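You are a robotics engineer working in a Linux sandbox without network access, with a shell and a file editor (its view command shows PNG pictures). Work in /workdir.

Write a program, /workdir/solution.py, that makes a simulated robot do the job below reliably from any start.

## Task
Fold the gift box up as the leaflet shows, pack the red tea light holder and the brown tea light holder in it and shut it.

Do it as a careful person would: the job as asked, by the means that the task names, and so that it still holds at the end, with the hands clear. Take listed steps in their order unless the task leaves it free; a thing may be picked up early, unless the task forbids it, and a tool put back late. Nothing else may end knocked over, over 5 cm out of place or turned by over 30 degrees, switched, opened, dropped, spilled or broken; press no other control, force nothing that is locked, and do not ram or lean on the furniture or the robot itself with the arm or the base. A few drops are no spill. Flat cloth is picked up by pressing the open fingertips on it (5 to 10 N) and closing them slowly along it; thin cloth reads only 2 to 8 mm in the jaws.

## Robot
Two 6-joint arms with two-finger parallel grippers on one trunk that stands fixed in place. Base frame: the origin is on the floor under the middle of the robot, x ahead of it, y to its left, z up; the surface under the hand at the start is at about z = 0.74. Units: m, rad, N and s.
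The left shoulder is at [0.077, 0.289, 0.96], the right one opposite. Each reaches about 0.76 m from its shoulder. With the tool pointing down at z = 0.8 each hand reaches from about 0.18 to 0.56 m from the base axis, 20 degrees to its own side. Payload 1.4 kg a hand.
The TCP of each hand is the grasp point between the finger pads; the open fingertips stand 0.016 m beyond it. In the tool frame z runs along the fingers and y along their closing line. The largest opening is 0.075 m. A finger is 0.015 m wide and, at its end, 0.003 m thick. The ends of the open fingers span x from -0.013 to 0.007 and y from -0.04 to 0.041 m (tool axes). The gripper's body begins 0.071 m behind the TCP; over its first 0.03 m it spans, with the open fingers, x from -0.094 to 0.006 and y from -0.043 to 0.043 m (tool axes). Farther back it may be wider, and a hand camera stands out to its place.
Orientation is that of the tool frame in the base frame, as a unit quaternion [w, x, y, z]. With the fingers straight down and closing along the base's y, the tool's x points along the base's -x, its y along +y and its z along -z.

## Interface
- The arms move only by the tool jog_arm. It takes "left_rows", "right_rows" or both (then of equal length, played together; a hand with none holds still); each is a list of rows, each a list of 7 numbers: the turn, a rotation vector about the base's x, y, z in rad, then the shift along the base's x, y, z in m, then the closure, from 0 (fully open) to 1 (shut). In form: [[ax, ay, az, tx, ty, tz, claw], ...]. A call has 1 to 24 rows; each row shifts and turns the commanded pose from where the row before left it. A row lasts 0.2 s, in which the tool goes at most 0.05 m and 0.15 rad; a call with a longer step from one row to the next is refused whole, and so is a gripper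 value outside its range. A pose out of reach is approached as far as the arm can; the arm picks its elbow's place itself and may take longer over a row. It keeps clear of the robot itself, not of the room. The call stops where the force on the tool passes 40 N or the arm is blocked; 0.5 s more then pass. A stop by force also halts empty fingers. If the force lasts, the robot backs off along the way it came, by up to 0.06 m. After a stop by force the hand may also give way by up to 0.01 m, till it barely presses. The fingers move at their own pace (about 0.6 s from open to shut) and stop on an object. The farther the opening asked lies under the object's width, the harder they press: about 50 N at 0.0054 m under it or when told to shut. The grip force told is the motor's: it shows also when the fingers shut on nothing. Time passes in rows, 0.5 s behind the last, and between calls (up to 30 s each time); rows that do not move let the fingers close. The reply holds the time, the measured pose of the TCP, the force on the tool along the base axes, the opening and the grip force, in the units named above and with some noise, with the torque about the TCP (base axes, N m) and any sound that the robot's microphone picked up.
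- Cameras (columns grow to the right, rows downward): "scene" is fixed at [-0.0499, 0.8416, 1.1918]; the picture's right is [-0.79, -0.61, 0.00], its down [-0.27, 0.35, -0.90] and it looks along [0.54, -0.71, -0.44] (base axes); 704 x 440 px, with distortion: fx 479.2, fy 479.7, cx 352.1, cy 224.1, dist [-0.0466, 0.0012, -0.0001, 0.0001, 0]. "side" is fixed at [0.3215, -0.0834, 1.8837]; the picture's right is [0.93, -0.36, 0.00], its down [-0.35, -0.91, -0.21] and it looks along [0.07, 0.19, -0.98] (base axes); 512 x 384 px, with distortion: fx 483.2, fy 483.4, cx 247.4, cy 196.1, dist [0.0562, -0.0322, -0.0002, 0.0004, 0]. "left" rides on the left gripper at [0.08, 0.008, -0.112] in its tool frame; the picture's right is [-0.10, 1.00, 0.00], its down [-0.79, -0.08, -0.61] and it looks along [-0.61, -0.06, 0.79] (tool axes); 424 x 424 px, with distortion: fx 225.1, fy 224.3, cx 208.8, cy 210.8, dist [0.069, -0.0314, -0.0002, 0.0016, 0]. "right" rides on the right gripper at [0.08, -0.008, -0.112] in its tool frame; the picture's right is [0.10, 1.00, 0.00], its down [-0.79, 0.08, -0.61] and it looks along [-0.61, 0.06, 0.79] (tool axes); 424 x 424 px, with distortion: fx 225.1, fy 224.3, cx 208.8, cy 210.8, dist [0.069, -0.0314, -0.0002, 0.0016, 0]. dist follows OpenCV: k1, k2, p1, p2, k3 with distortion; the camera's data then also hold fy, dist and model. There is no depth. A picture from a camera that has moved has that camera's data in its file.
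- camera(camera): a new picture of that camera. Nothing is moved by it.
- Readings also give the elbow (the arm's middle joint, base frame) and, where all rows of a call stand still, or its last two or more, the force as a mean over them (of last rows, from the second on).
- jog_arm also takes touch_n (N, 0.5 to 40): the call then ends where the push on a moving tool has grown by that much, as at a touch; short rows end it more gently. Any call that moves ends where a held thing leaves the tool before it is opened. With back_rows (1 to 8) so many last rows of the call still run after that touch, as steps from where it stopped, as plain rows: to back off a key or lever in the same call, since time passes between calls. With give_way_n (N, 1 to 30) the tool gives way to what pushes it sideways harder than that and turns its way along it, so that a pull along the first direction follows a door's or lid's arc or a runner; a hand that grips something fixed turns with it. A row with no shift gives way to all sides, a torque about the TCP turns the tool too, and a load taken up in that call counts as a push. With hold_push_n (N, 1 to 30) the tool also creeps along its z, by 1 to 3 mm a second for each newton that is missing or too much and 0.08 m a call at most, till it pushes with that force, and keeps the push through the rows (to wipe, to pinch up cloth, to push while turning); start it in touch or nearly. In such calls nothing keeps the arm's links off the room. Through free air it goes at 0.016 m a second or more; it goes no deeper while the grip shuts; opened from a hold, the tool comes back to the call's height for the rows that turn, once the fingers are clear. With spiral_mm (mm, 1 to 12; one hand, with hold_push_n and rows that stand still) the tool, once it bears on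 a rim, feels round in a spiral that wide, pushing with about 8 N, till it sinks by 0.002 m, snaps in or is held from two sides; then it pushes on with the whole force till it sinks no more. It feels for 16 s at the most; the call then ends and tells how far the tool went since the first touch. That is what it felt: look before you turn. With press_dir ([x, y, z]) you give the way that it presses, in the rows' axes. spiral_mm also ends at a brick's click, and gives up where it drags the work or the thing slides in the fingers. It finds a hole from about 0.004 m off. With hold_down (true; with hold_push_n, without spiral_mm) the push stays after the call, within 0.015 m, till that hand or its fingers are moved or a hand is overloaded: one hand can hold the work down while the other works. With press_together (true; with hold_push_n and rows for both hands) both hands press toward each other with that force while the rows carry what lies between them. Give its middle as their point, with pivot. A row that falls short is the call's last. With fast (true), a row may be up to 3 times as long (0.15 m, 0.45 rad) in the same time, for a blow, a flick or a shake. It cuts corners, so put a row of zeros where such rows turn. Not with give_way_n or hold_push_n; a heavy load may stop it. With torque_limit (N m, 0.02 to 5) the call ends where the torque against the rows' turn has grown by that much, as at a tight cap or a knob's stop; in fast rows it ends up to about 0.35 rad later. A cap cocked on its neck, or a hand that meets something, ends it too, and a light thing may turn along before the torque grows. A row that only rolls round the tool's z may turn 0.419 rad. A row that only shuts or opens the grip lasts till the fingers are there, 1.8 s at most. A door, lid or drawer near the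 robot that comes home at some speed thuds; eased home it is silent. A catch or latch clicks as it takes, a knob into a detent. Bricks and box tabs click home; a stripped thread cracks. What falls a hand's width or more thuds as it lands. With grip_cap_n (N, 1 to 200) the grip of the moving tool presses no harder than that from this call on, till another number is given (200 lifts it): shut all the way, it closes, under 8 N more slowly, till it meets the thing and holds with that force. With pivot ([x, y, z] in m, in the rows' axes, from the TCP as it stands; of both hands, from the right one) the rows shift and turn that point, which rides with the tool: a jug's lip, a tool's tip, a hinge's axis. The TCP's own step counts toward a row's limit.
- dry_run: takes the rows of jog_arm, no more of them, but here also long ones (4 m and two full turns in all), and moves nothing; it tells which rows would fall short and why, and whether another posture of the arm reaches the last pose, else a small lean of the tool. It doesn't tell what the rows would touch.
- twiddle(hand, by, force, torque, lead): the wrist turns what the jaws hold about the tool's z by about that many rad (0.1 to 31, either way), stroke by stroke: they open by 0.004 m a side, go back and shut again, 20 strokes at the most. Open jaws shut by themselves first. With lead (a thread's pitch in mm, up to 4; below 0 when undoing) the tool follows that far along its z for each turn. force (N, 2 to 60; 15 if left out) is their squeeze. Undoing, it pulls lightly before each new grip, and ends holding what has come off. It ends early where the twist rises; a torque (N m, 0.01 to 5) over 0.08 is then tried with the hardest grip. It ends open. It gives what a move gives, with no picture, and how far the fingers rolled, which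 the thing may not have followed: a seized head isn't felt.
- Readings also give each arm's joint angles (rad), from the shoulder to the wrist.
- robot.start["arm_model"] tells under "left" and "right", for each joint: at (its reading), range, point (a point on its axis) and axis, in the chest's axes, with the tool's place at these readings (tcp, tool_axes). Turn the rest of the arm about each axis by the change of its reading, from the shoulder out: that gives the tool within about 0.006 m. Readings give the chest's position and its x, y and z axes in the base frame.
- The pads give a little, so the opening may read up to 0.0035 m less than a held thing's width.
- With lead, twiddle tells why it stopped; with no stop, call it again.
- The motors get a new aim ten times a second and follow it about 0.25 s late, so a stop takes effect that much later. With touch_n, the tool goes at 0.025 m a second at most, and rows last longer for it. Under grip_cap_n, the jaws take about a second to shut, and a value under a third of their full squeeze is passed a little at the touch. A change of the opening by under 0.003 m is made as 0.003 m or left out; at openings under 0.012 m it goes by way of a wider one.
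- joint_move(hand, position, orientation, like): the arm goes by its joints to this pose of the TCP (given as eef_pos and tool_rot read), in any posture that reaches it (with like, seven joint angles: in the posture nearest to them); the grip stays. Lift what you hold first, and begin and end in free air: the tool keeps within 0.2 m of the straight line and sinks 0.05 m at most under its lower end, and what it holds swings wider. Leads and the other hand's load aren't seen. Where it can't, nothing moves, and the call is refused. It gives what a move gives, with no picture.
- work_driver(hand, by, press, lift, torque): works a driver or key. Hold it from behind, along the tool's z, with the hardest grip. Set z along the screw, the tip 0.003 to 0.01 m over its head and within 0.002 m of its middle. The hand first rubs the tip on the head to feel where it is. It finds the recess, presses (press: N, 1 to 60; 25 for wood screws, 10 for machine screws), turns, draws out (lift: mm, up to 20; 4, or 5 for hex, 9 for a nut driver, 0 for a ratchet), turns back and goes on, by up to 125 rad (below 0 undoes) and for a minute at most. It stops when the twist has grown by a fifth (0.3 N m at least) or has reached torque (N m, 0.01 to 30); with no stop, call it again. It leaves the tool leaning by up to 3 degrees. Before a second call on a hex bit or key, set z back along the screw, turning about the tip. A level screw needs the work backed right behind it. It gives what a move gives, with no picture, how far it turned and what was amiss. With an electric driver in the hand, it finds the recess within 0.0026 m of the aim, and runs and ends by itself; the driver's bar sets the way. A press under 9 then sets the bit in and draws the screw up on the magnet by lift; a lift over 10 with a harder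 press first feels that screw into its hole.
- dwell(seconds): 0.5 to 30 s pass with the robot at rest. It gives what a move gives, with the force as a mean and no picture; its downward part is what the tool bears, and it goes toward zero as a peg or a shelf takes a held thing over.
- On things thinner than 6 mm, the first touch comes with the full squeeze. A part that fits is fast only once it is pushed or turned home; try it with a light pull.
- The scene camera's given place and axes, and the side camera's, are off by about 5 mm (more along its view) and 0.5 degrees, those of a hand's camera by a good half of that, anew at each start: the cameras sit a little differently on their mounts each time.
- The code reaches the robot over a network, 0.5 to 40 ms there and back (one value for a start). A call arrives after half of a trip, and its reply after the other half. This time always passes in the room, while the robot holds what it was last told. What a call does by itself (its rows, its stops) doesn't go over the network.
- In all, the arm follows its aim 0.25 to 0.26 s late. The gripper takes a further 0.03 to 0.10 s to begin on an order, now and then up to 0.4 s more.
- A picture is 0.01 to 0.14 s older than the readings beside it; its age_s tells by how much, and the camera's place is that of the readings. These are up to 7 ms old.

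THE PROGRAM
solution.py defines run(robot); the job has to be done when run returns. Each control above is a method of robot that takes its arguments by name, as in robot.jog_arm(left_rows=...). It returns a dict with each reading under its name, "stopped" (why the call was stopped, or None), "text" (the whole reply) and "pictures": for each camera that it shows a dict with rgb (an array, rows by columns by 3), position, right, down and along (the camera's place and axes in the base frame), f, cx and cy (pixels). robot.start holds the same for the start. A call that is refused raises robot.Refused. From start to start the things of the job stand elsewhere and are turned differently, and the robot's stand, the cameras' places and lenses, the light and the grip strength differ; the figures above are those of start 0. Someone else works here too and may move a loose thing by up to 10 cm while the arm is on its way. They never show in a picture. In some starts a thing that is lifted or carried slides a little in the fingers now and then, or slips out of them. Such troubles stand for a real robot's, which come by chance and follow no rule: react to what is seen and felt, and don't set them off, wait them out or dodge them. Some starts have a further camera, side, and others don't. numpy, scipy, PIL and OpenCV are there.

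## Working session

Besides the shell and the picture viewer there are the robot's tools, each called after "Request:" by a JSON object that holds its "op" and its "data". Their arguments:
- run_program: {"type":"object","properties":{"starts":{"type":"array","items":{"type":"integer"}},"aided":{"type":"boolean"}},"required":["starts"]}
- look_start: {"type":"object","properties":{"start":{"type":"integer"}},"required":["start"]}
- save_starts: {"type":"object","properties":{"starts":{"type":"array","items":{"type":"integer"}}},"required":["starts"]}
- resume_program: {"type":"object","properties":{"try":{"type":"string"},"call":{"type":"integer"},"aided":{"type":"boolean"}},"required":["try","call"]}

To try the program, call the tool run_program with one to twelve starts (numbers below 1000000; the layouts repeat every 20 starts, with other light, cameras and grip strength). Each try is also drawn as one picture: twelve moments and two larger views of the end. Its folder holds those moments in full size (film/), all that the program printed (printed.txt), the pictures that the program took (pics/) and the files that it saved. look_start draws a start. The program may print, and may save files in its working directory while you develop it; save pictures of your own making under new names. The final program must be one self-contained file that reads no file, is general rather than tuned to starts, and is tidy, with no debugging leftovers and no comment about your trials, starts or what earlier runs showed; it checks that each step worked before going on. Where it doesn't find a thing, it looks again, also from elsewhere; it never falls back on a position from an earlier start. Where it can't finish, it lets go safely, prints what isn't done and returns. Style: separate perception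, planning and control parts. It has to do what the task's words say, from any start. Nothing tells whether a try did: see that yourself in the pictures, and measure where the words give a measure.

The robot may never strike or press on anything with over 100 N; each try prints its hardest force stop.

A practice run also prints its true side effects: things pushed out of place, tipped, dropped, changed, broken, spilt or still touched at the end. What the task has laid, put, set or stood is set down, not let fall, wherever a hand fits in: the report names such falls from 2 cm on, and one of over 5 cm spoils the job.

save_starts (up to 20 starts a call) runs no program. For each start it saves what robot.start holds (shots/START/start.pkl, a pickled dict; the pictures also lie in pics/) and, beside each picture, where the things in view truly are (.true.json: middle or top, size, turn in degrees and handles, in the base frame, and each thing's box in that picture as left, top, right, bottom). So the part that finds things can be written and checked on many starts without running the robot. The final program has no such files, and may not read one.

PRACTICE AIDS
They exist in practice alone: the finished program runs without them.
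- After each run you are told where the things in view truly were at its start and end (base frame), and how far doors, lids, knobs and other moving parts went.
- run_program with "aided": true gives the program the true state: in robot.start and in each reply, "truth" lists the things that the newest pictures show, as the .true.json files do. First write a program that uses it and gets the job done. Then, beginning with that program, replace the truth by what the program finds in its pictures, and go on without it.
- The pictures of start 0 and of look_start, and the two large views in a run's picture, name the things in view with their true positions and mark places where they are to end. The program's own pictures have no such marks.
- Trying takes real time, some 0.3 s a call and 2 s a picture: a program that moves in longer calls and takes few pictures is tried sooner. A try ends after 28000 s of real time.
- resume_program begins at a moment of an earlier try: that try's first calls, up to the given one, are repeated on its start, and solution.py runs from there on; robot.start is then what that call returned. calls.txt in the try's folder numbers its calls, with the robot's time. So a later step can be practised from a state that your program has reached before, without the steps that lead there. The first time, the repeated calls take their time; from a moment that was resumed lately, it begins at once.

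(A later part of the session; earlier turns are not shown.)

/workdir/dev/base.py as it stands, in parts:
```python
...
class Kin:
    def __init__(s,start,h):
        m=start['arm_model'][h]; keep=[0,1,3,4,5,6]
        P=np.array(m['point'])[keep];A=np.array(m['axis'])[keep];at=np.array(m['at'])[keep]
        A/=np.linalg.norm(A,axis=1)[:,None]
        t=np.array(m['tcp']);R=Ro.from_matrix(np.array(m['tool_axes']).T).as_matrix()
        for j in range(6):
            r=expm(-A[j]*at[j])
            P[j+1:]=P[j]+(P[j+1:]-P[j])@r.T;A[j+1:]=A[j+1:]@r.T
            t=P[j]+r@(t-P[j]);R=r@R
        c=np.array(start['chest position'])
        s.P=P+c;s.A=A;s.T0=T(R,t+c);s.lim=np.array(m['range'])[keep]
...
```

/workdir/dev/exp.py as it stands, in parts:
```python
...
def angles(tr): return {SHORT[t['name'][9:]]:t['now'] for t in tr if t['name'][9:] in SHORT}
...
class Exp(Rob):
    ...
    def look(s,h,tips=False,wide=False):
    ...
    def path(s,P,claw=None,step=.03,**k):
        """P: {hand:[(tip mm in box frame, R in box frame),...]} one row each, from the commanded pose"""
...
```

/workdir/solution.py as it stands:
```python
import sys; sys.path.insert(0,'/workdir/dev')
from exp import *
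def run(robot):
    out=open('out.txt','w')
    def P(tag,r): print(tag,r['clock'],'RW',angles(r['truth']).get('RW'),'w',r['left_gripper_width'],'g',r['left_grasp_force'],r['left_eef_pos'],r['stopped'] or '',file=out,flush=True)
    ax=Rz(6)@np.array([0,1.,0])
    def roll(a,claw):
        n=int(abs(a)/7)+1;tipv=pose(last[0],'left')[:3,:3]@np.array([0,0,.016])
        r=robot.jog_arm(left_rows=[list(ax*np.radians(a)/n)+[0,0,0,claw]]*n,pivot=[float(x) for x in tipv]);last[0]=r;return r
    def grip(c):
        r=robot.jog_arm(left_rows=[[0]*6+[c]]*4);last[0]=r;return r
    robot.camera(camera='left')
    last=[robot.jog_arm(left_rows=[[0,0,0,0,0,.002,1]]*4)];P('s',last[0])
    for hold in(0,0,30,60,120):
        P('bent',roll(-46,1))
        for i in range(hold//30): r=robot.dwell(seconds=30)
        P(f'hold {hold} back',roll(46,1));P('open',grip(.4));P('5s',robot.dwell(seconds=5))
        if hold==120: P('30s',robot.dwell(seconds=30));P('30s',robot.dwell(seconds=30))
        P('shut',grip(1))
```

View /workdir/view/a.png

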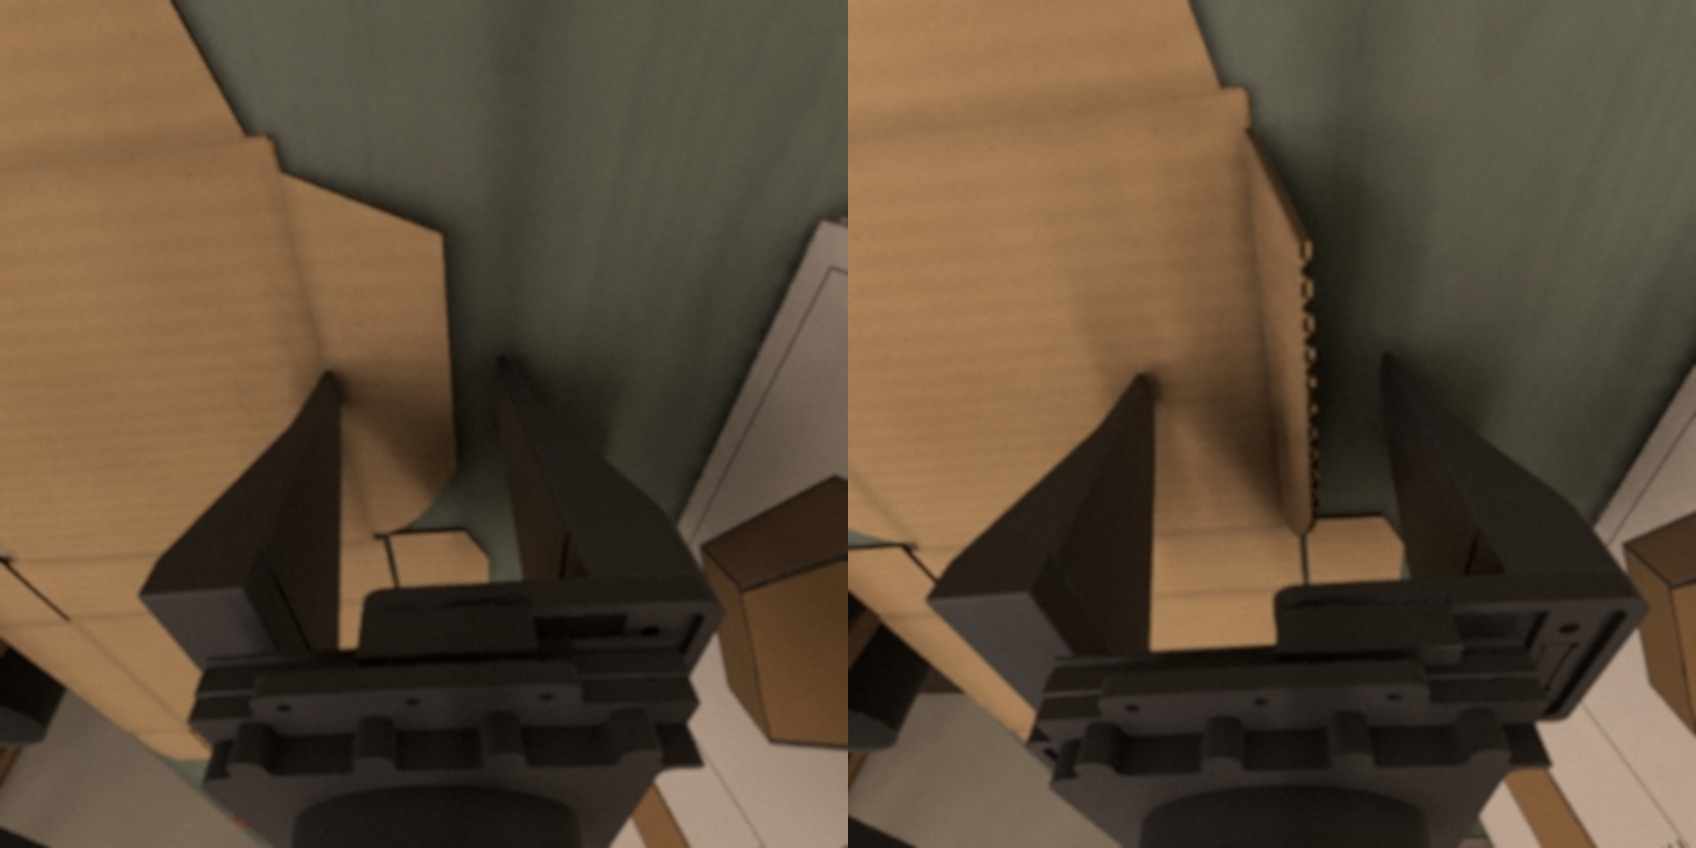

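```bash
mkdir -p /workdir/src; cd /workdir/src
cat > 10_geometry.py <<'E'
"""Fold a mailer box from its flat blank, pack two tea light holders and shut it.

Lengths are in millimetres, forces in newtons and named angles in degrees; they are
converted at the robot's interface.  The file has four parts: models, perception,
planning and control, followed by the steps of the job.
"""
from dataclasses import dataclass, field

import cv2
import numpy as np
from scipy.ndimage import map_coordinates
from scipy.spatial.transform import Rotation


class Unfinished(Exception):
    """A step could not be completed; the text says which."""


def note(*words):
    """Report progress."""
    print(*words)


# ======================================================================================
# Models: geometry, the arms and the box
# ======================================================================================

SIDES = ("left", "right")
TABLE = 740.0
X, Y, Z = np.eye(3)


def unit(v):
    return v / np.maximum(np.linalg.norm(v, axis=-1, keepdims=True), 1e-12)


def dot(a, b):
    return (a * b).sum(-1)


def turn(axis, radians):
    """Rotation matrices about one unit axis, for any array of angles."""
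    a = np.asarray(radians, float)[..., None, None]
    k = np.cross(np.eye(3), axis)
    return np.eye(3) + np.sin(a) * k + (1 - np.cos(a)) * (k @ k)


def spin(axis, degrees):
    return turn(axis, np.radians(degrees))


def rotation_vector(matrix):
    return Rotation.from_matrix(matrix).as_rotvec()


def rotate(matrix, v):
    return (matrix @ np.asarray(v, float)[..., None])[..., 0]


def frame(rotation=np.eye(3), origin=(0, 0, 0)):
    rotation, origin = np.asarray(rotation, float), np.asarray(origin, float)
    pose = np.zeros(np.broadcast_shapes(rotation.shape[:-2], origin.shape[:-1]) + (4, 4))
    pose[..., :3, :3], pose[..., :3, 3], pose[..., 3, 3] = rotation, origin, 1
    return pose


def pivot(rotation, point):
    """The motion that turns about a point."""
    return frame(rotation, point - rotate(rotation, point))


def inverse(pose):
    back = np.swapaxes(pose[..., :3, :3], -1, -2)
    return frame(back, -rotate(back, pose[..., :3, 3]))


def place(pose, point):
    """Points carried by poses, broadcast one to one."""
    return rotate(pose[..., :3, :3], point) + pose[..., :3, 3]


def carry(pose, points):
    """A list of points carried by each of the poses."""
    return np.asarray(points, float) @ np.swapaxes(pose[..., :3, :3], -1, -2) + pose[..., None, :3, 3]


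def polar(radius, degrees):
    a = np.radians(degrees)
    return np.array([radius * np.cos(a), radius * np.sin(a)])


# The hand in its tool frame.  The fingers' straight edge faces the camera (+x).
OPEN = 75.0
TIP_Z = 16.0
TIP_X = 5.4
# Spheres round the hand: x, y, z, radius, whether it rides on a finger; mirrored in y.
HAND_SPHERES = [(4, 5, -15, 9, 1), (3, 7, -35, 13, 1), (-30, 10, -30, 11, 1), (5, 23, -54, 12, 1),
                (-45, 24, -57, 13, 1), (-90, 20, -61, 14, 1), (-3, 46, -92, 12, 0),
                (-91, 43, -84, 13, 0), (-46, 34, -111, 14, 0), (-42, 0, -158, 37, 0),
                (-46, 0, -170, 39, 0), (88, 0, -128, 22, 0), (23, 0, -130, 18, 0),
                (-99, 0, -114, 13, 0)]
WRIST_SPHERES = [(-71, 0, -7, 42), (-17, 0, -51, 50), (0, 0, -91, 57)]
FOREARM_SPHERES = [(16, 0, -64, 36), (-5, 0, -129, 38)]
_HAND = np.array(HAND_SPHERES + [(x, -y, z, r, f) for x, y, z, r, f in HAND_SPHERES if y], float)
SPHERE_RADII = np.r_[_HAND[:, 3], [s[3] for s in WRIST_SPHERES + FOREARM_SPHERES]]


def fingertip(finger, opening):
    """The inner tip corner of finger +1 or -1 (0: between the two) in the tool frame."""
    finger, opening = np.broadcast_arrays(finger, opening)
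    return np.stack([np.full(opening.shape, TIP_X - 2), finger * opening / 2,
                     np.full(opening.shape, TIP_Z)], -1)


class Arm:
    """Kinematics and springiness of one arm; all methods take arrays of poses or joints."""

    JOINTS = [0, 1, 3, 4, 5, 6]
    STIFFNESS = np.array([80e3, 80e3, 80e3, 10e3, 10e3, 10e3])

    def __init__(self, model, chest):
        points = 1000 * np.array(model["point"])[self.JOINTS]
        axes = unit(np.array(model["axis"])[self.JOINTS])
        axes_of_tool = Rotation.from_matrix(np.array(model["tool_axes"]).T).as_matrix()
        tool = frame(axes_of_tool, 1000 * np.array(model["tcp"]))
        for j, angle in enumerate(np.array(model["at"])[self.JOINTS]):
            back = pivot(turn(axes[j], -angle), points[j])
            points[j + 1:] = carry(back, points[j + 1:])
            axes[j + 1:] = axes[j + 1:] @ back[:3, :3].T
            tool = back @ tool
        shift = 1000 * np.array(chest)
        self.points, self.axes, self.tool = points + shift, axes, frame(origin=shift) @ tool
        self.limits = np.array(model["range"])[self.JOINTS]
        self.wrist = np.r_[self.points[5, 0], self.points[4, 1:]]

    def links(self, q):
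        motions, motion = [], np.eye(4)
        for j in range(6):
            motion = motion @ pivot(turn(self.axes[j], q[..., j]), self.points[j])
            motions.append(motion)
        return np.stack(motions, -3)

    def pose(self, q):
        return self.links(q)[..., 5, :, :] @ self.tool

    def joint_lines(self, q):
        links = self.links(q)
        return rotate(links[..., :3, :3], self.axes), place(links, self.points)

    def solve(self, pose):
        """Joint angles in the elbow-up posture; NaN where the pose is out of reach."""
        points, axes = self.points, self.axes
        motion = pose @ inverse(self.tool)
        reach = place(motion, self.wrist) - points[0]
        azimuth = np.arctan2(reach[..., 1], reach[..., 0])
        unswing = turn(Z, -azimuth)
        attitude = unswing @ motion[..., :3, :3]
        roll_axis = rotate(attitude, axes[5])
        bend = np.arccos(np.clip(roll_axis[..., 1] * axes[5, 1], -1, 1))
        bent = turn(axes[4], bend)
        v = rotate(bent, axes[5])
        pitch = np.arctan2(roll_axis[..., 0], roll_axis[..., 2]) - np.arctan2(v[..., 0], v[..., 2])
        pitched = turn(Y, pitch)
        rest = np.swapaxes(pitched @ bent, -1, -2) @ attitude
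        roll = np.arctan2(rest[..., 0, 2], rest[..., 0, 0]) * axes[5, 1]
        end = rotate(unswing, reach) + points[0] - rotate(pitched, self.wrist - points[3]) - points[1]
        upper, fore = points[2] - points[1], points[3] - points[2]
        a, b = np.hypot(upper[0], upper[2]), np.hypot(fore[0], fore[2])
        cosine = (end[..., 0] ** 2 + end[..., 2] ** 2 - a * a - b * b) / (2 * a * b)
        fold = np.arccos(np.where(abs(cosine) < 0.985, cosine, np.nan))
        elbow = fold - np.arctan2(fore[0], fore[2])
        shoulder = np.arctan2(end[..., 0], end[..., 2]) - np.arctan2(b * np.sin(fold), a + b * np.cos(fold))
        wrist = (pitch - shoulder - elbow + np.pi) % (2 * np.pi) - np.pi
        return np.stack([azimuth * axes[0, 2], shoulder, elbow, wrist, bend, roll], -1)

    def margin(self, q):
        """Radians left to the nearest joint limit or to the stretched elbow."""
        room = np.minimum(q - self.limits[:, 0], self.limits[:, 1] - q).min(-1)
        return np.nan_to_num(np.minimum(room, q[..., 2] - 0.5), nan=-1.0)

    def leverage(self, q, point):
        """Joint torques per newton exerted at a point: one row for each joint."""
        axes, points = self.joint_lines(q)
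        return np.cross(axes, np.asarray(point)[..., None, :] - points)

    def lead(self, q, point, force):
        """How far the joints' aim has to run ahead for the hand to exert a force at a point."""
        return rotate(self.leverage(q, point), force) / self.STIFFNESS

    def spheres(self, q, opening):
        """Centres of the spheres that enclose the hand, the wrist and the forearm's end."""
        links = self.links(q)
        spread = np.asarray(opening, float)[..., None, None] / 2
        hand = _HAND[:, :3] + spread * (np.sign(_HAND[:, 1]) * _HAND[:, 4])[:, None] * Y
        return np.concatenate([
            carry(links[..., 5, :, :] @ self.tool, hand),
            carry(links[..., 3, :, :], self.wrist + np.array(WRIST_SPHERES)[:, :3]),
            carry(links[..., 2, :, :], self.points[3] + np.array(FOREARM_SPHERES)[:, :3])], -2)
E
cat > 20_box.py <<'E'


# The blank lies in its own frame: origin in the middle of the floor, half way through the
# card, the lid towards +y.  "near" parts lie towards -x, "far" parts towards +x.
HALF_CARD = 1.5


@dataclass
class Panel:
    parent: str
    hinge: tuple        # middle of the crease
    outward: tuple      # from the crease into the panel
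    outline: list       # corners; the edge from the last to the first is the crease


def _mirrored(corners):
    return [(-x, y) for x, y in corners]


def _both_ways(corners):
    return corners + _mirrored(corners)[::-1]


def _panels():
    panels = {"floor": Panel(None, (0, 0), (1, 0), _both_ways([(86.5, -81.8), (86.5, 81.8)]))}
    for name, parent, y, way, corners in (
            ("front wall", "floor", -81.8, -1, [(86.5, -81.8), (87.6, -86), (87.6, -130)]),
            ("wall top", "front wall", -130, -1, [(84, -130), (83.7, -136.6)]),
            ("inner wall", "wall top", -136.6, -1,
             [(83.7, -136.6), (81, -182), (67, -182), (65, -185), (33, -185), (31, -182)]),
            ("back wall", "floor", 81.8, 1, [(86.5, 81.8), (86.5, 129.7)]),
            ("lid", "back wall", 129.7, 1, [(82.5, 129.7), (82.5, 282.2)]),
            ("flap", "lid", 282.2, 1, [(77.5, 282.2), (65.8, 321.5)])):
        panels[name] = Panel(parent, (0, y), (0, way), _both_ways(corners))
    for end, way in (("near", -1), ("far", 1)):
        for name, parent, hinge, outward, corners in (
                ("side", "floor", (86.5, 0), (1, 0),
                 [(86.5, -78.3), (134.4, -78.3), (134.4, 78.3), (86.5, 78.3)]),
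                ("front ear", end + " side", (111, -78.3), (0, -1),
                 [(89.8, -78.3), (89.8, -137.9), (122.4, -137.9), (132.5, -118), (132.5, -78.3)]),
                ("back ear", end + " side", (111, 78.3), (0, 1),
                 [(89.5, 78.3), (89.5, 133.4), (122.5, 133.4), (132.5, 113.4), (132.5, 78.3)]),
                ("wing", "lid", (82.5, 215), (1, 0),
                 [(82.5, 135.5), (91.7, 137.7), (103.2, 147.3), (113.3, 161.8), (122.2, 179.3),
                  (122.2, 259.6), (82.5, 275.5)])):
            panels[f"{end} {name}"] = Panel(parent, (way * hinge[0], hinge[1]),
                                            (way * outward[0], outward[1]),
                                            corners if way > 0 else _mirrored(corners))
    return panels


class Blank:
    """The panels of the box, hinged to one another, and points along their edges."""

    SLOT = (29.5, 66.0, -75.0)

    def __init__(self):
        self.panels = _panels()
        self.names = list(self.panels)
        self.index = {name: i for i, name in enumerate(self.names)}
        self.parent = np.array([self.index.get(p.parent, 0) for p in self.panels.values()])
        self.origin = np.array([(*p.hinge, 0) for p in self.panels.values()], float)
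        self.outward = np.array([(*p.outward, 0) for p in self.panels.values()], float)
        self.axis = np.cross(self.outward, Z)
        self.moved_by = np.zeros((len(self.names),) * 2, bool)
        for i in range(1, len(self.names)):
            self.moved_by[i] = self.moved_by[self.parent[i]]
            self.moved_by[i, i] = True
        self.corner = np.array([-140.0, -190.0])
        self.labels = np.full((1040, 560), -1, np.int16)
        for i, panel in enumerate(self.panels.values()):
            pixels = np.round((np.array(panel.outline) - self.corner) * 2).astype(np.int32)
            cv2.fillPoly(self.labels, [pixels], i)
        self._sample_edges()
        rows, columns = np.mgrid[3:1040:16, 3:560:16].reshape(2, -1)
        inside = self.labels[rows, columns] >= 0
        self.face_panel = self.labels[rows, columns][inside]
        self.face_point = np.c_[np.c_[columns, rows][inside] / 2 + self.corner, np.zeros(inside.sum())]

    def _sample_edges(self, spacing=3.0):
        samples = []
        for i, panel in enumerate(self.panels.values()):
            corners = np.c_[panel.outline, np.zeros(len(panel.outline))]
            for k, (a, b) in enumerate(zip(corners, np.roll(corners, -1, 0))):
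                length = np.linalg.norm(b - a)
                along, crease = (b - a) / length, k == len(corners) - 1 and i > 0
                out = np.cross(along, Z)
                out = -out if self.label_at(((a + b) / 2 + 1.2 * out)[:2]) == i else out
                for point in a + np.arange(2.5, length - 2, spacing)[:, None] * along:
                    if crease or (i > 0 and self.label_at((point + out)[:2]) < 0):
                        samples.append((i, crease, point, out))
        for x in np.arange(self.SLOT[0] + 3, self.SLOT[1] - 2, spacing):
            samples += [(0, True, np.array([way * x, self.SLOT[2], 0]), Y) for way in (-1, 1)]
        self.edge_panel, self.edge_crease, self.edge_point, self.edge_out = map(np.array, zip(*samples))

    def label_at(self, xy):
        cell = np.nan_to_num(np.round((xy - self.corner) * 2)).clip(0, (559, 1039)).astype(int)
        return self.labels[cell[..., 1], cell[..., 0]]

    def fold(self, box, radians):
        """For each panel, the motion from the flat blank's frame to the base frame."""
        poses = [box]
        for i in range(1, len(self.names)):
            poses.append(poses[self.parent[i]] @ pivot(turn(self.axis[i], radians[i]), self.origin[i]))
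        return np.array(poses)

    def crease_frame(self, poses, name):
        """Frame on a crease, fixed to the parent panel: x outward, y along the crease, z inward."""
        i = self.index[name]
        axes = np.c_[self.outward[i], -self.axis[i], Z]
        return poses[self.parent[i]] @ frame(axes, self.origin[i])

    def first_hit(self, poses, eye, targets):
        """The panel that each sight line meets first (-1: none), and the share of the way there."""
        back = inverse(poses)
        start = place(back, eye)[:, None]
        way = carry(back, targets) - start
        share = -start[..., 2] / np.where(abs(way[..., 2]) < 1e-9, 1e-9, way[..., 2])
        label = self.label_at(start[..., :2] + share[..., None] * way[..., :2])
        share = np.where((label == np.arange(len(poses))[:, None]) & (share > 0), share, np.inf)
        return np.where(np.isfinite(share.min(0)), share.argmin(0), -1), share.min(0)


BLANK = Blank()
E
cat > 30_tracker.py <<'E'


# ======================================================================================
# Perception
# ======================================================================================

class View:
    """One picture with its lens, and the filtered images that the searches use."""

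    def __init__(self, picture):
        self.data = picture
        self.rgb = picture["rgb"].astype(np.float32)
        axes = np.array([picture["right"], picture["down"], picture["along"]]).T
        self.pose = frame(Rotation.from_matrix(axes).as_matrix(), 1000 * np.array(picture["position"]))
        self.usable = np.ones(self.rgb.shape[:2], np.uint8)
        soft = cv2.GaussianBlur(self.rgb, (0, 0), 0.8)
        self.warmth = (soft[..., 0] - soft[..., 2]) / (soft[..., 0] + soft[..., 2] + 120)
        self.light = np.log(soft[..., 0] + 12)

    def project(self, points):
        """Pixels of points given in the camera's frame."""
        p = self.data
        k1, k2, p1, p2, k3 = p["dist"]
        depth = np.maximum(points[..., 2], 1.0)
        x, y = points[..., 0] / depth, points[..., 1] / depth
        r = np.minimum(x * x + y * y, 2.0)
        gain = 1 + r * (k1 + r * (k2 + r * k3))
        return np.stack([p["f"] * (x * gain + 2 * p1 * x * y + p2 * (r + 2 * x * x)) + p["cx"],
                         p["fy"] * (y * gain + p1 * (r + 2 * y * y) + 2 * p2 * x * y) + p["cy"]], -1)

    def pixels(self, points):
        """Pixels of points given in the base frame."""
        return self.project(place(inverse(self.pose), points))

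    def rays(self, pixels):
        p = self.data
        lens = np.array([[p["f"], 0, p["cx"]], [0, p["fy"], p["cy"]], [0, 0, 1.0]])
        flat = cv2.undistortPoints(np.asarray(pixels, float).reshape(-1, 1, 2), lens, np.array(p["dist"], float))
        return np.c_[flat.reshape(-1, 2), np.ones(len(flat))]

    def on_plane(self, pixels, height):
        rays = self.rays(pixels) @ self.pose[:3, :3].T
        return self.pose[:3, 3] + rays * ((height - self.pose[2, 3]) / rays[:, 2:])

    def sample(self, image, pixels, order=1, outside=0):
        return map_coordinates(image, [pixels[..., 1], pixels[..., 0]], order=order, cval=outside)

    def hide(self, points, margin):
        """Mark the hull of some points, given in the camera's frame, as hidden."""
        hull = cv2.convexHull(self.project(points).clip(-2000, 2000).astype(np.int32))
        cv2.fillConvexPoly(self.usable, hull, 0)
        cv2.polylines(self.usable, [hull], True, 0, 2 * margin)

    def hide_own_hand(self, mount, opening):
        into_camera = inverse(mount)
        for finger in (-1, 1):
            corners = [(7, 0, 16), (7, 3, 16), (-5, 0, 16), (7, 11, -20), (7, 30, -56), (7, 0, -56),
                       (-40, 0, -20), (-40, 11, -20), (-90, 0, -56), (-90, 30, -56)]
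            self.hide(carry(into_camera, (corners + Y * opening / 2) * [1, finger, 1]), 5)
        body = [(x, y, z) for x in (8, -95) for y in (-50, 50) for z in (-54, -85)]
        self.hide(carry(into_camera, body), 5)
        self.usable[int(self.project(place(into_camera, (8, 0, -75)))[1]):] = 0

    def hide_spheres(self, centres, radii):
        for centre, radius in zip(carry(inverse(self.pose), centres), radii):
            if centre[2] > radius and np.hypot(*centre[:2]) < 1.6 * centre[2]:
                size = self.data["f"] * (radius + 8) * np.linalg.norm(centre) / centre[2] ** 2
                cv2.circle(self.usable, tuple(int(c) for c in self.project(centre)), int(size), 0, -1)


def find_fingertips(view, mount):
    """Pixels of the two open fingers' tips, found where their dark outline ends."""
    grey, zoom, tips = cv2.GaussianBlur(view.rgb.max(2), (0, 0), 0.7), 4, []
    for finger in (-1, 1):
        tip, root = view.project(carry(inverse(mount), [(4, finger * 38.5, 16), (2, finger * 39.5, -5)]))
        along, (left, top) = unit(tip - root), (int(tip[0]) - 22, int(tip[1]) - 20)
        patch = cv2.resize(grey[top:top + 50, left:left + 44], None, fx=zoom, fy=zoom,
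                           interpolation=cv2.INTER_CUBIC)
        level, dark = cv2.threshold(patch.astype(np.uint8), 0, 1, cv2.THRESH_BINARY_INV + cv2.THRESH_OTSU)
        level = min(level, (np.median(patch[dark > 0]) + np.percentile(patch[dark == 0], 20)) / 2)
        labels = cv2.connectedComponents((patch < level).astype(np.uint8))[1]
        if not labels[-1].any():
            return None
        rows, columns = np.nonzero(labels == np.bincount(labels[-1][labels[-1] > 0]).argmax())
        outline = (np.c_[columns, rows] + 0.5) / zoom - 0.5 + (left, top)
        reach = outline @ along
        end = outline[reach > reach.max() - 1.5].mean(0)
        tips.append(end + along * (reach.max() - end @ along))
    return np.array(tips)


def mount_shift(view, mount):
    """How far the camera sits from its given place on the hand; None if the tips are unclear."""
    seen = find_fingertips(view, mount)
    if seen is None:
        return None
    tips, shift = np.array([(TIP_X, -38.5, TIP_Z), (TIP_X, 38.5, TIP_Z)]), np.zeros(3)

    def miss(s):
        return (view.project(carry(inverse(mount), tips - s)) - seen).ravel()

    for _ in range(4):
        slope = np.array([miss(shift + step) - miss(shift) for step in np.eye(3)]).T
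        shift -= np.linalg.solve(slope.T @ slope + 0.02 * np.eye(3), slope.T @ miss(shift) + 0.02 * shift)
    return shift if abs(miss(shift)).max() < 1.2 and abs(shift).max() < 7 else None


class Edges:
    """The edges of the box that one view should show, and how each of them should look."""

    OUTLINE, DARK_BAND, SHADE_STEP, FLAT_CREASE, THIN_WALL = range(5)
    TRUST = np.array([1.0, 0.6, 0.4, 0.3, 0.5])

    def __init__(self, view, poses, chosen=slice(None)):
        panel, crease = BLANK.edge_panel[chosen], BLANK.edge_crease[chosen]
        eye, axes = view.pose[:3, 3], poses[panel, :3, :3]
        middle, out = place(poses[panel], BLANK.edge_point[chosen]), rotate(axes, BLANK.edge_out[chosen])
        normal, other = axes[..., 2], poses[BLANK.parent[panel], :3, 2]
        sight, along = unit(middle - eye), np.cross(normal, out)
        across = unit(np.cross(along, sight))
        across *= np.where(dot(across, out) < 0, -1, 1)[:, None]
        hits, shares = BLANK.first_hit(poses, eye, np.r_[middle, middle - 3 * across, middle + 4 * across])
        (_, inner, outer), share = hits.reshape(3, -1), shares[:len(panel)]
        distance = np.linalg.norm(middle - eye, axis=1)
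        facing = -np.sign(dot(normal, sight))[:, None]
        flat = dot(normal, other) > 0.96
        cut_shown = (dot(out, sight) < 0) & (abs(dot(normal, across)) > 0.3)
        level_with = (dot(normal, poses[outer, :3, 2]) > 0.98) & (abs(shares[-len(panel):] - 1) * distance < 8)
        kind = np.select([(inner < 0) & (outer < 0), (inner < 0) | (outer < 0), panel == 0, crease & flat,
                          crease, cut_shown | level_with],
                         [self.THIN_WALL, self.OUTLINE, self.DARK_BAND, self.FLAT_CREASE,
                          self.SHADE_STEP, self.DARK_BAND], self.SHADE_STEP)
        across *= np.where(inner < 0, -1, 1)[:, None]
        bisector = (normal + other) / np.maximum(1 + dot(normal, other), 0.7)[:, None]
        offset = np.select(
            [c[:, None] for c in (kind == self.THIN_WALL, crease & (kind == self.OUTLINE),
                                  crease & (dot(bisector, sight) < 0), crease,
                                  level_with & (kind == self.DARK_BAND), kind == self.DARK_BAND)],
            [0 * out, across, bisector, -unit(bisector), out + facing * normal, 0 * out], facing * normal)
        points = middle + HALF_CARD * offset
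        local = place(inverse(view.pose), points)
        pixel = view.project(local)
        tangent = unit(view.pixels(points + along) - pixel)
        step = view.pixels(points + across) - pixel
        direction = tangent[:, ::-1] * (1, -1)
        direction *= np.sign(dot(direction, step))[:, None]
        scale = dot(direction, step)
        shown = ((np.minimum(share, 2) - 1) * distance > -3.5) & (local[:, 2] > 30) & (scale > 0.3)
        shown &= (abs(dot(along, sight)) < 0.95) & (view.sample(view.usable, pixel, 0) > 0)
        self.view, self.panel, self.kind = view, panel[shown], kind[shown]
        self.flat_point = place(inverse(poses)[panel], points)[shown]
        self.pixel, self.direction, self.scale = pixel[shown], direction[shown], scale[shown]

    def strength(self, reach):
        """Offsets across each edge, and how strongly the picture shows that edge at each (1: just seen)."""
        offsets = np.arange(-reach - 5, reach + 5.1, 0.5)
        line = self.pixel[:, None] + self.direction[:, None] * offsets[:, None]
        tangent = self.direction[:, None, ::-1] * (1, -1)
        warmth, light = (np.mean([self.view.sample(image, line + k * tangent, 1, np.nan) for k in (-1.5, 0, 1.5)], 0)
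                         for image in (self.view.warmth, self.view.light))
        count = len(offsets) - 20

        def at(profile, pixels):
            return profile[:, 10 + 2 * pixels:10 + 2 * pixels + count]

        def valley(profile, width):
            return np.minimum(at(profile, -width), at(profile, width)) - at(profile, 0)

        wide = (self.scale > 1.2)[:, None]
        looks = [(at(warmth, -1) - at(warmth, 1)) / 0.03,
                 np.where(wide, valley(light, 5), valley(light, 3)) / 0.07,
                 abs(at(light, -1) - at(light, 1)) / 0.05,
                 valley(light, 5) / 0.02,
                 np.where(wide, valley(-warmth, 5), valley(-warmth, 3)) / 0.025]
        strength = np.nan_to_num(np.choose(self.kind[:, None], looks))
        return offsets[10:-10], strength * self.view.sample(self.view.usable, line[:, 10:-10], 0)

    def match(self, reach):
        """Which edges were found within reach, and at which pixels."""
        offsets, strength = self.strength(reach + 0.5)
        before, here, after = strength[:, :-2], strength[:, 1:-1], strength[:, 2:]
        peak = (here > 1) & (here >= before) & (here >= after) & (before > 0) & (after > 0)
        merit = np.where(peak, np.minimum(here, 4) * (1 - 0.5 * abs(offsets[1:-1]) / reach), 0)
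        rows, best = np.arange(len(merit)), merit.argmax(1)
        a, b, c = before[rows, best], here[rows, best], after[rows, best]
        offset = offsets[1:-1][best] + 0.25 * np.clip((a - c) / np.minimum(a - 2 * b + c, -1e-9), -1, 1)
        return merit.max(1, initial=0) > 0, self.pixel + self.direction * offset[:, None]

    def support(self):
        """For each edge, how well the picture bears it out where it stands: from below 0 to 1."""
        return self.TRUST[self.kind] * (np.clip(self.strength(1.0)[1].max(1, initial=0) / 2.5, 0, 1) - 0.3)


class Tracker:
    """Keeps the box's pose, its fold angles and the arms' reading errors in one estimate.

    The state holds x, y and yaw of the box, an angle for each panel, six joint offsets for
    each arm and, for the hand that looked last, a small shift and turn that the offsets
    leave unexplained.
    """

    ANGLES = slice(3, 3 + len(BLANK.names))
    OFFSETS = {"left": slice(18, 24), "right": slice(24, 30)}
    SLACK = slice(30, 36)
    SLACK_SPREAD = np.r_[[0.008] * 3, [2.0] * 3]
    PIXEL_NOISE = 2.5

    def __init__(self, arms):
        self.arms = arms
        self.state = np.zeros(36)
        self.covariance = np.diag(np.r_[100, 100, 1, [0.002] * 15, [0.04] * 12, self.SLACK_SPREAD] ** 2)
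        self.correction = {side: np.eye(4) for side in SIDES}

    @property
    def box(self):
        return self._box(self.state)

    @staticmethod
    def _box(state):
        return frame(turn(Z, state[2]), (state[0], state[1], TABLE + HALF_CARD))

    def panel_poses(self, state=None):
        state = self.state if state is None else state
        return BLANK.fold(self._box(state), state[self.ANGLES])

    def angle(self, name):
        return np.degrees(self.state[3 + BLANK.index[name]])

    def doubt(self, name):
        i = 3 + BLANK.index[name]
        return np.degrees(np.sqrt(self.covariance[i, i]))

    def _restart(self, indices, values, spreads):
        self.state[indices] = values
        self.covariance[indices, :] = self.covariance[:, indices] = 0
        self.covariance[indices, indices] = np.square(spreads)

    def expect_angle(self, name, degrees, spread):
        self._restart([3 + BLANK.index[name]], np.radians(degrees), np.radians(spread))

    def expect_box(self, pose, millimetres, degrees):
        self._restart([0, 1, 2], (*pose[:2, 3], np.arctan2(pose[1, 0], pose[0, 0])),
                      (millimetres, millimetres, np.radians(degrees)))

    def loosen(self, millimetres, degrees, names=(), spread=0.0):
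        """Allow for the box having shifted, and the named panels having turned."""
        indices = [0, 1, 2] + [3 + BLANK.index[name] for name in names]
        self.covariance[indices, indices] += np.r_[millimetres, millimetres,
                                                   np.radians([degrees] + [spread] * len(names))] ** 2

    def hand_pose(self, side, reading):
        """Where a hand truly is at these joint readings."""
        return self.correction[side] @ self.arms[side].pose(reading + self.state[self.OFFSETS[side]])

    def joints_for(self, side, pose):
        """The true joint angles and the readings at which a hand stands at this pose."""
        q = self.arms[side].solve(inverse(self.correction[side]) @ pose)
        return q, q - self.state[self.OFFSETS[side]]

    def _hand(self, state, side, reading):
        pose = self.arms[side].pose(reading + state[self.OFFSETS[side]])
        slack = state[self.SLACK]
        return frame(Rotation.from_rotvec(slack[:3]).as_matrix() @ pose[:3, :3], pose[:3, 3] + slack[3:])

    def _linearise(self, state, edges, targets, side, reading, mount):
        """Misses of the matched edges in pixels, and their slopes along the state."""
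        view, poses, hand = edges.view, self.panel_poses(state), self._hand(state, side, reading)
        view.pose = hand @ mount
        points = place(poses[edges.panel], edges.flat_point)
        pixel = view.pixels(points)
        pull = np.stack([dot(view.pixels(points + step) - pixel, edges.direction) for step in np.eye(3)], 1)
        moment = np.cross(points, pull)

        def turning(axes, through):
            return moment @ axes.T - pull @ np.cross(axes, through).T

        slopes = np.zeros((len(points), len(state)))
        slopes[:, :2], slopes[:, 2:3] = pull[:, :2], turning(Z[None], poses[0, :3, 3])
        slopes[:, self.ANGLES] = BLANK.moved_by[edges.panel] * turning(
            rotate(poses[:, :3, :3], BLANK.axis), place(poses, BLANK.origin))
        slopes[:, self.OFFSETS[side]] = -turning(*self.arms[side].joint_lines(reading + state[self.OFFSETS[side]]))
        slopes[:, self.SLACK] = -np.c_[turning(np.eye(3), hand[:3, 3]), pull]
        return dot(pixel - targets, edges.direction), slopes

    def _settle(self, state, reaches, view, side, reading, mount, prior, trust=None):
        information = prior
        for reach in reaches:
            view.pose = self._hand(state, side, reading) @ mount
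            edges = Edges(view, self.panel_poses(state))
            found, targets = edges.match(reach)
            weight = found * edges.TRUST[edges.kind] / self.PIXEL_NOISE ** 2
            if reach > 8:
                weight *= np.where(edges.kind == edges.OUTLINE, 1, 0.1)
            if trust is not None:
                weight *= trust[edges.panel]
            for _ in range(4):
                miss, slopes = self._linearise(state, edges, targets, side, reading, mount)
                weighted = slopes.T * weight / (1 + (miss / max(0.7, reach / 4)) ** 2)
                information = prior + weighted @ slopes
                state = state - np.linalg.solve(information, weighted @ miss + prior @ (state - self.state))
        view.pose = self._hand(state, side, reading) @ mount
        return state, information

    def _scan(self, state, view, i):
        """The angle of panel i that the picture bears out best."""
        expected, spread = self.state[3 + i], np.sqrt(self.covariance[3 + i, 3 + i])
        trials = expected + np.arange(-2.5 * spread, 2.5 * spread, np.radians(1.5))
        trial, merits = state.copy(), []
        for trial[3 + i] in trials:
            edges = Edges(view, self.panel_poses(trial), BLANK.moved_by[BLANK.edge_panel, i])
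            merits.append(edges.support().sum() - 0.7 * ((trial[3 + i] - expected) / spread) ** 2)
        return trials[np.argmax(merits)]

    def observe(self, view, side, reading, mount, rough=False):
        """Fit the estimate to a hand camera's view.

        Returns the share of the outline that is found where the fit puts it; a poor fit is
        not taken over.
        """
        self._restart(np.arange(30, 36), 0, self.SLACK_SPREAD)
        prior, state = np.linalg.inv(self.covariance), self.state.copy()
        vague = [i for i, name in enumerate(BLANK.names) if self.doubt(name) > 4]
        fit = (view, side, reading, mount, prior)
        steady = 1 - 0.95 * BLANK.moved_by[:, vague].any(1)
        state, _ = self._settle(state, (28, 20, 12, 7) if rough else (10, 6), *fit, steady)
        for i in vague:
            state[3 + i] = self._scan(state, view, i)
        state, information = self._settle(state, (5, 3, 2.5), *fit)
        edges = Edges(view, self.panel_poses(state))
        outline = edges.match(2.0)[0][edges.kind == edges.OUTLINE]
        quality = outline.sum() / (len(outline) + 10)
        if quality > 0.5:
            self.state, self.covariance = state, np.linalg.inv(information)
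            plain = self.arms[side].pose(reading + state[self.OFFSETS[side]])
            self.correction[side] = self._hand(state, side, reading) @ inverse(plain)
        return quality
E
cd /workdir; cat > tools/build.py <<'E'
"""build.py [driver]: concatenates src/*.py -> dev/lib.py ; with 'final' also -> solution.py"""
import glob,sys
s=''.join(open(f).read() for f in sorted(glob.glob('/workdir/src/*.py')))
open('/workdir/dev/lib.py','w').write(s)
if len(sys.argv)>1 and sys.argv[1]=='final': open('/workdir/solution.py','w').write(s)
E
python3 tools/build.py
cat > dev/viz.py <<'E'
from lib import *
import lib
TN={'left side':'near side','right side':'far side','left front ear':'near front ear','right front ear':'far front ear','left back ear':'near back ear','right back ear':'far back ear','front wall':'front wall','wall top':'wall top','inner wall':'inner wall','back wall':'back wall','lid':'lid','left lid wing':'near wing','right lid wing':'far wing','lid flap':'flap'}
SH=dict(zip(TN.values(),'L R LF RF LB RB F T I B D LW RW P'.split()))
def tangles(tr): return {TN[t['name'][9:]]:t['now'] for t in tr or [] if t['name'][9:] in TN}
def overlay(view,poses,z=2,mask=True):
    im=view.rgb.copy()
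    if mask: im[view.usable==0]=im[view.usable==0]*.6+(0,0,60)
    im=cv2.resize(im.astype(np.uint8)[...,::-1],None,fx=z,fy=z,interpolation=cv2.INTER_CUBIC).copy()
    e=Edges(view,poses);f,_=e.match(2.)
    for p,k,o in zip(e.pixel,e.kind,f):
        c=[(0,255,0),(255,255,0),(255,0,255),(255,128,0),(0,255,255)][k] if o else (0,0,255)
        cv2.circle(im,tuple(int(x) for x in (p+.5)*z),1,c,-1)
    return im
def tile(ims,cols,path='/workdir/view/a.png'):
    h=max(i.shape[0] for i in ims);w=max(i.shape[1] for i in ims);ims=[cv2.copyMakeBorder(i,0,h-i.shape[0],0,w-i.shape[1],0) for i in ims]
    ims+=[ims[0]*0]*(-len(ims)%cols);cv2.imwrite(path,np.vstack([np.hstack(ims[i:i+cols]) for i in range(0,len(ims),cols)]))
E
cat > /tmp/t.py <<'E'
import sys,pickle,time; sys.path.insert(0,'/workdir/dev')
from viz import *
np.set_printoptions(precision=2,suppress=True,linewidth=170)
st=pickle.load(open('/workdir/shots/15/start.pkl','rb'))
arms={s:Arm(st['arm_model'][s],st['chest position']) for s in SIDES}
def rp(r,h):
    q=r[h+'_tool_rot'];return frame(Rotation.from_quat(q[1:]+q[:1]).as_matrix(),1000*np.array(r[h+'_eef_pos']))
for s in SIDES: print(arms[s].solve(rp(st,s)),np.array(st[s+'_joint angles'])[Arm.JOINTS])
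print(len(BLANK.edge_panel),BLANK.names)
T=Tracker(arms);T.expect_box(frame(spin(Z,5),(375,10,741.5)),15,4)
L=pickle.load(open('/workdir/runs/021_start15/log.pkl','rb'));ims=[];sh=np.zeros(3)
for k,l in enumerate([l for l in L if l[0]=='cam' and l[2]=='left']):
    v=View(l[3]['pictures']['left']);M=rp(l[4],'left');mount=inverse(M)@v.pose
    if k<2: sh=mount_shift(v,mount);print(sh)
    mount=frame(origin=sh)@mount;v.hide_own_hand(mount,l[4]['left_gripper_width']*1000)
    ta=tangles(l[3]['truth'])
    if k>4: T.expect_angle('far wing',ta['far wing']+12*(-1)**k,12)
    T.loosen(1,.3)
    t=time.time();q=T.observe(v,'left',arms['left'].solve(M),mount,rough=k==0)
    print(l[1],round(q,2),round(time.time()-t,2),T.state[:2],np.degrees(T.state[2]).round(1),T.angle('far wing').round(1),T.doubt('far wing').round(1),ta.get('far wing'),np.degrees(T.state[18:24]),T.state[33:])
    if k in(0,3,7,17):ims.append(overlay(v,T.panel_poses()))
tile(ims,2)
E
python3 /tmp/t.py
```

```text
[0.8  0.36 1.41 1.37 1.57 0.8 ] [0.8  0.36 1.42 1.36 1.56 0.8 ]
[0.12 0.21 1.71 1.23 1.57 0.12] [0.12 0.21 1.71 1.23 1.57 0.12]
1212 ['floor', 'front wall', 'wall top', 'inner wall', 'back wall', 'lid', 'flap', 'near side', 'near front ear', 'near back ear', 'near wing', 'far side', 'far front ear', 'far back ear', 'far wing']
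None/workdir/dev/lib.py:372: RuntimeWarning: invalid value encountered in cast
  hull = cv2.convexHull(self.project(points).clip(-2000, 2000).astype(np.int32))
Traceback (most recent call last):
  File "/tmp/t.py", line 15, in <module>
    mount=frame(origin=sh)@mount;v.hide_own_hand(mount,l[4]['left_gripper_width']*1000)
                                 ~~~~~~~~~~~~~~~^^^^^^^^^^^^^^^^^^^^^^^^^^^^^^^^^^^^^^^
  File "/workdir/dev/lib.py", line 384, in hide_own_hand
    self.usable[int(self.project(place(into_camera, (8, 0, -75)))[1]):] = 0
                ~~~^^^^^^^^^^^^^^^^^^^^^^^^^^^^^^^^^^^^^^^^^^^^^^^^^^
ValueError: cannot convert float NaN to integer
```

```bash
cd /workdir; sed -i 's/if k<2: sh=mount_shift(v,mount);print(sh)/if k<2: s2=mount_shift(v,mount);print(s2);sh=sh if s2 is None else s2/' /tmp/t.py; python3 /tmp/t.py; grep mount runs/021_start15/out.txt
```

```text
[0.8  0.36 1.41 1.37 1.57 0.8 ] [0.8  0.36 1.42 1.36 1.56 0.8 ]
[0.12 0.21 1.71 1.23 1.57 0.12] [0.12 0.21 1.71 1.23 1.57 0.12]
1212 ['floor', 'front wall', 'wall top', 'inner wall', 'back wall', 'lid', 'flap', 'near side', 'near front ear', 'near back ear', 'near wing', 'far side', 'far front ear', 'far back ear', 'far wing']
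None
2 0.95 0.16 [372.13  13.99] 0.9 0.0 0.1 0.0 [-1.16  0.28 -0.57 -3.44 -2.24  1.63] [ 0.05 -0.07 -0.52]
[-2.42  0.62  2.46]
4 0.94 0.08 [371.99  14.96] 0.7 0.0 0.1 0.0 [-1.15 -0.28 -0.16 -3.54 -2.17  1.61] [-0.89 -0.32  1.16]
6 0.87 0.07 [377.45  12.02] 1.6 0.0 0.1 0.0 [-0.51 -0.16 -0.34 -3.61 -2.08  3.19] [-1.15 -0.51  0.26]
8 0.83 0.07 [378.5   11.71] 1.7 0.0 0.1 0.0 [-0.38 -0.25 -0.28 -3.64 -2.    3.51] [-0.79 -0.42  0.32]
11 0.78 0.06 [377.99  11.83] 1.6 0.0 0.1 0.0 [-0.41 -0.33 -0.18 -3.68 -1.95  3.45] [0.31 0.49 0.3 ]
20 0.75 0.12 [379.02  11.56] 1.5 7.5 2.8 10.3 [-0.38 -0.36 -0.15 -3.65 -1.93  3.52] [-1.76  0.21  0.41]
29 0.81 0.12 [379.08  11.46] 1.6 10.5 2.4 11.5 [-0.39 -0.41 -0.1  -3.67 -1.93  3.51] [0.06 0.14 0.41]
38 0.79 0.12 [379.22  11.37] 1.7 18.0 1.9 20.3 [-0.39 -0.44 -0.06 -3.67 -1.91  3.51] [-0.24  0.2   0.45]
47 0.41 0.12 [379.22  11.37] 1.7 39.5 12.0 27.5 [-0.39 -0.44 -0.06 -3.67 -1.91  3.51] [0. 0. 0.]
49 0.27 0.12 [379.22  11.37] 1.7 15.5 12.0 27.5 [-0.39 -0.44 -0.06 -3.67 -1.91  3.51] [0. 0. 0.]
59 0.74 0.12 [377.26  11.75] 2.4 28.0 2.3 26.7 [-0.38 -0.42 -0.15 -3.64 -1.86  3.46] [ 2.13 -0.35  0.88]
61 0.81 0.13 [376.59  11.76] 2.6 24.7 2.0 26.7 [-0.38 -0.4  -0.18 -3.62 -1.85  3.46] [ 1.17 -0.1   0.06]
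73 0.77 0.13 [376.14  12.95] 2.7 52.0 1.0 53.3 [-0.39 -0.41 -0.19 -3.63 -1.84  3.41] [ 0.77 -1.53  0.34]
75 0.77 0.14 [375.78  13.58] 2.8 51.3 1.0 53.3 [-0.39 -0.42 -0.19 -3.64 -1.83  3.39] [ 0.55 -0.85  0.35]
88 0.49 0.12 [375.78  13.58] 2.8 76.6 12.0 64.6 [-0.39 -0.42 -0.19 -3.64 -1.83  3.39] [0. 0. 0.]
90 0.5 0.12 [375.78  13.58] 2.8 52.6 12.0 64.6 [-0.39 -0.42 -0.19 -3.64 -1.83  3.39] [0. 0. 0.]
102 0.47 0.13 [375.78  13.58] 2.8 86.9 12.0 74.9 [-0.39 -0.42 -0.19 -3.64 -1.83  3.39] [0. 0. 0.]
104 0.46 0.13 [375.78  13.58] 2.8 62.9 12.0 74.9 [-0.39 -0.42 -0.19 -3.64 -1.83  3.39] [0. 0. 0.]
mount left [-2.5098  0.6161  2.6203] 0.23869687565851905
```

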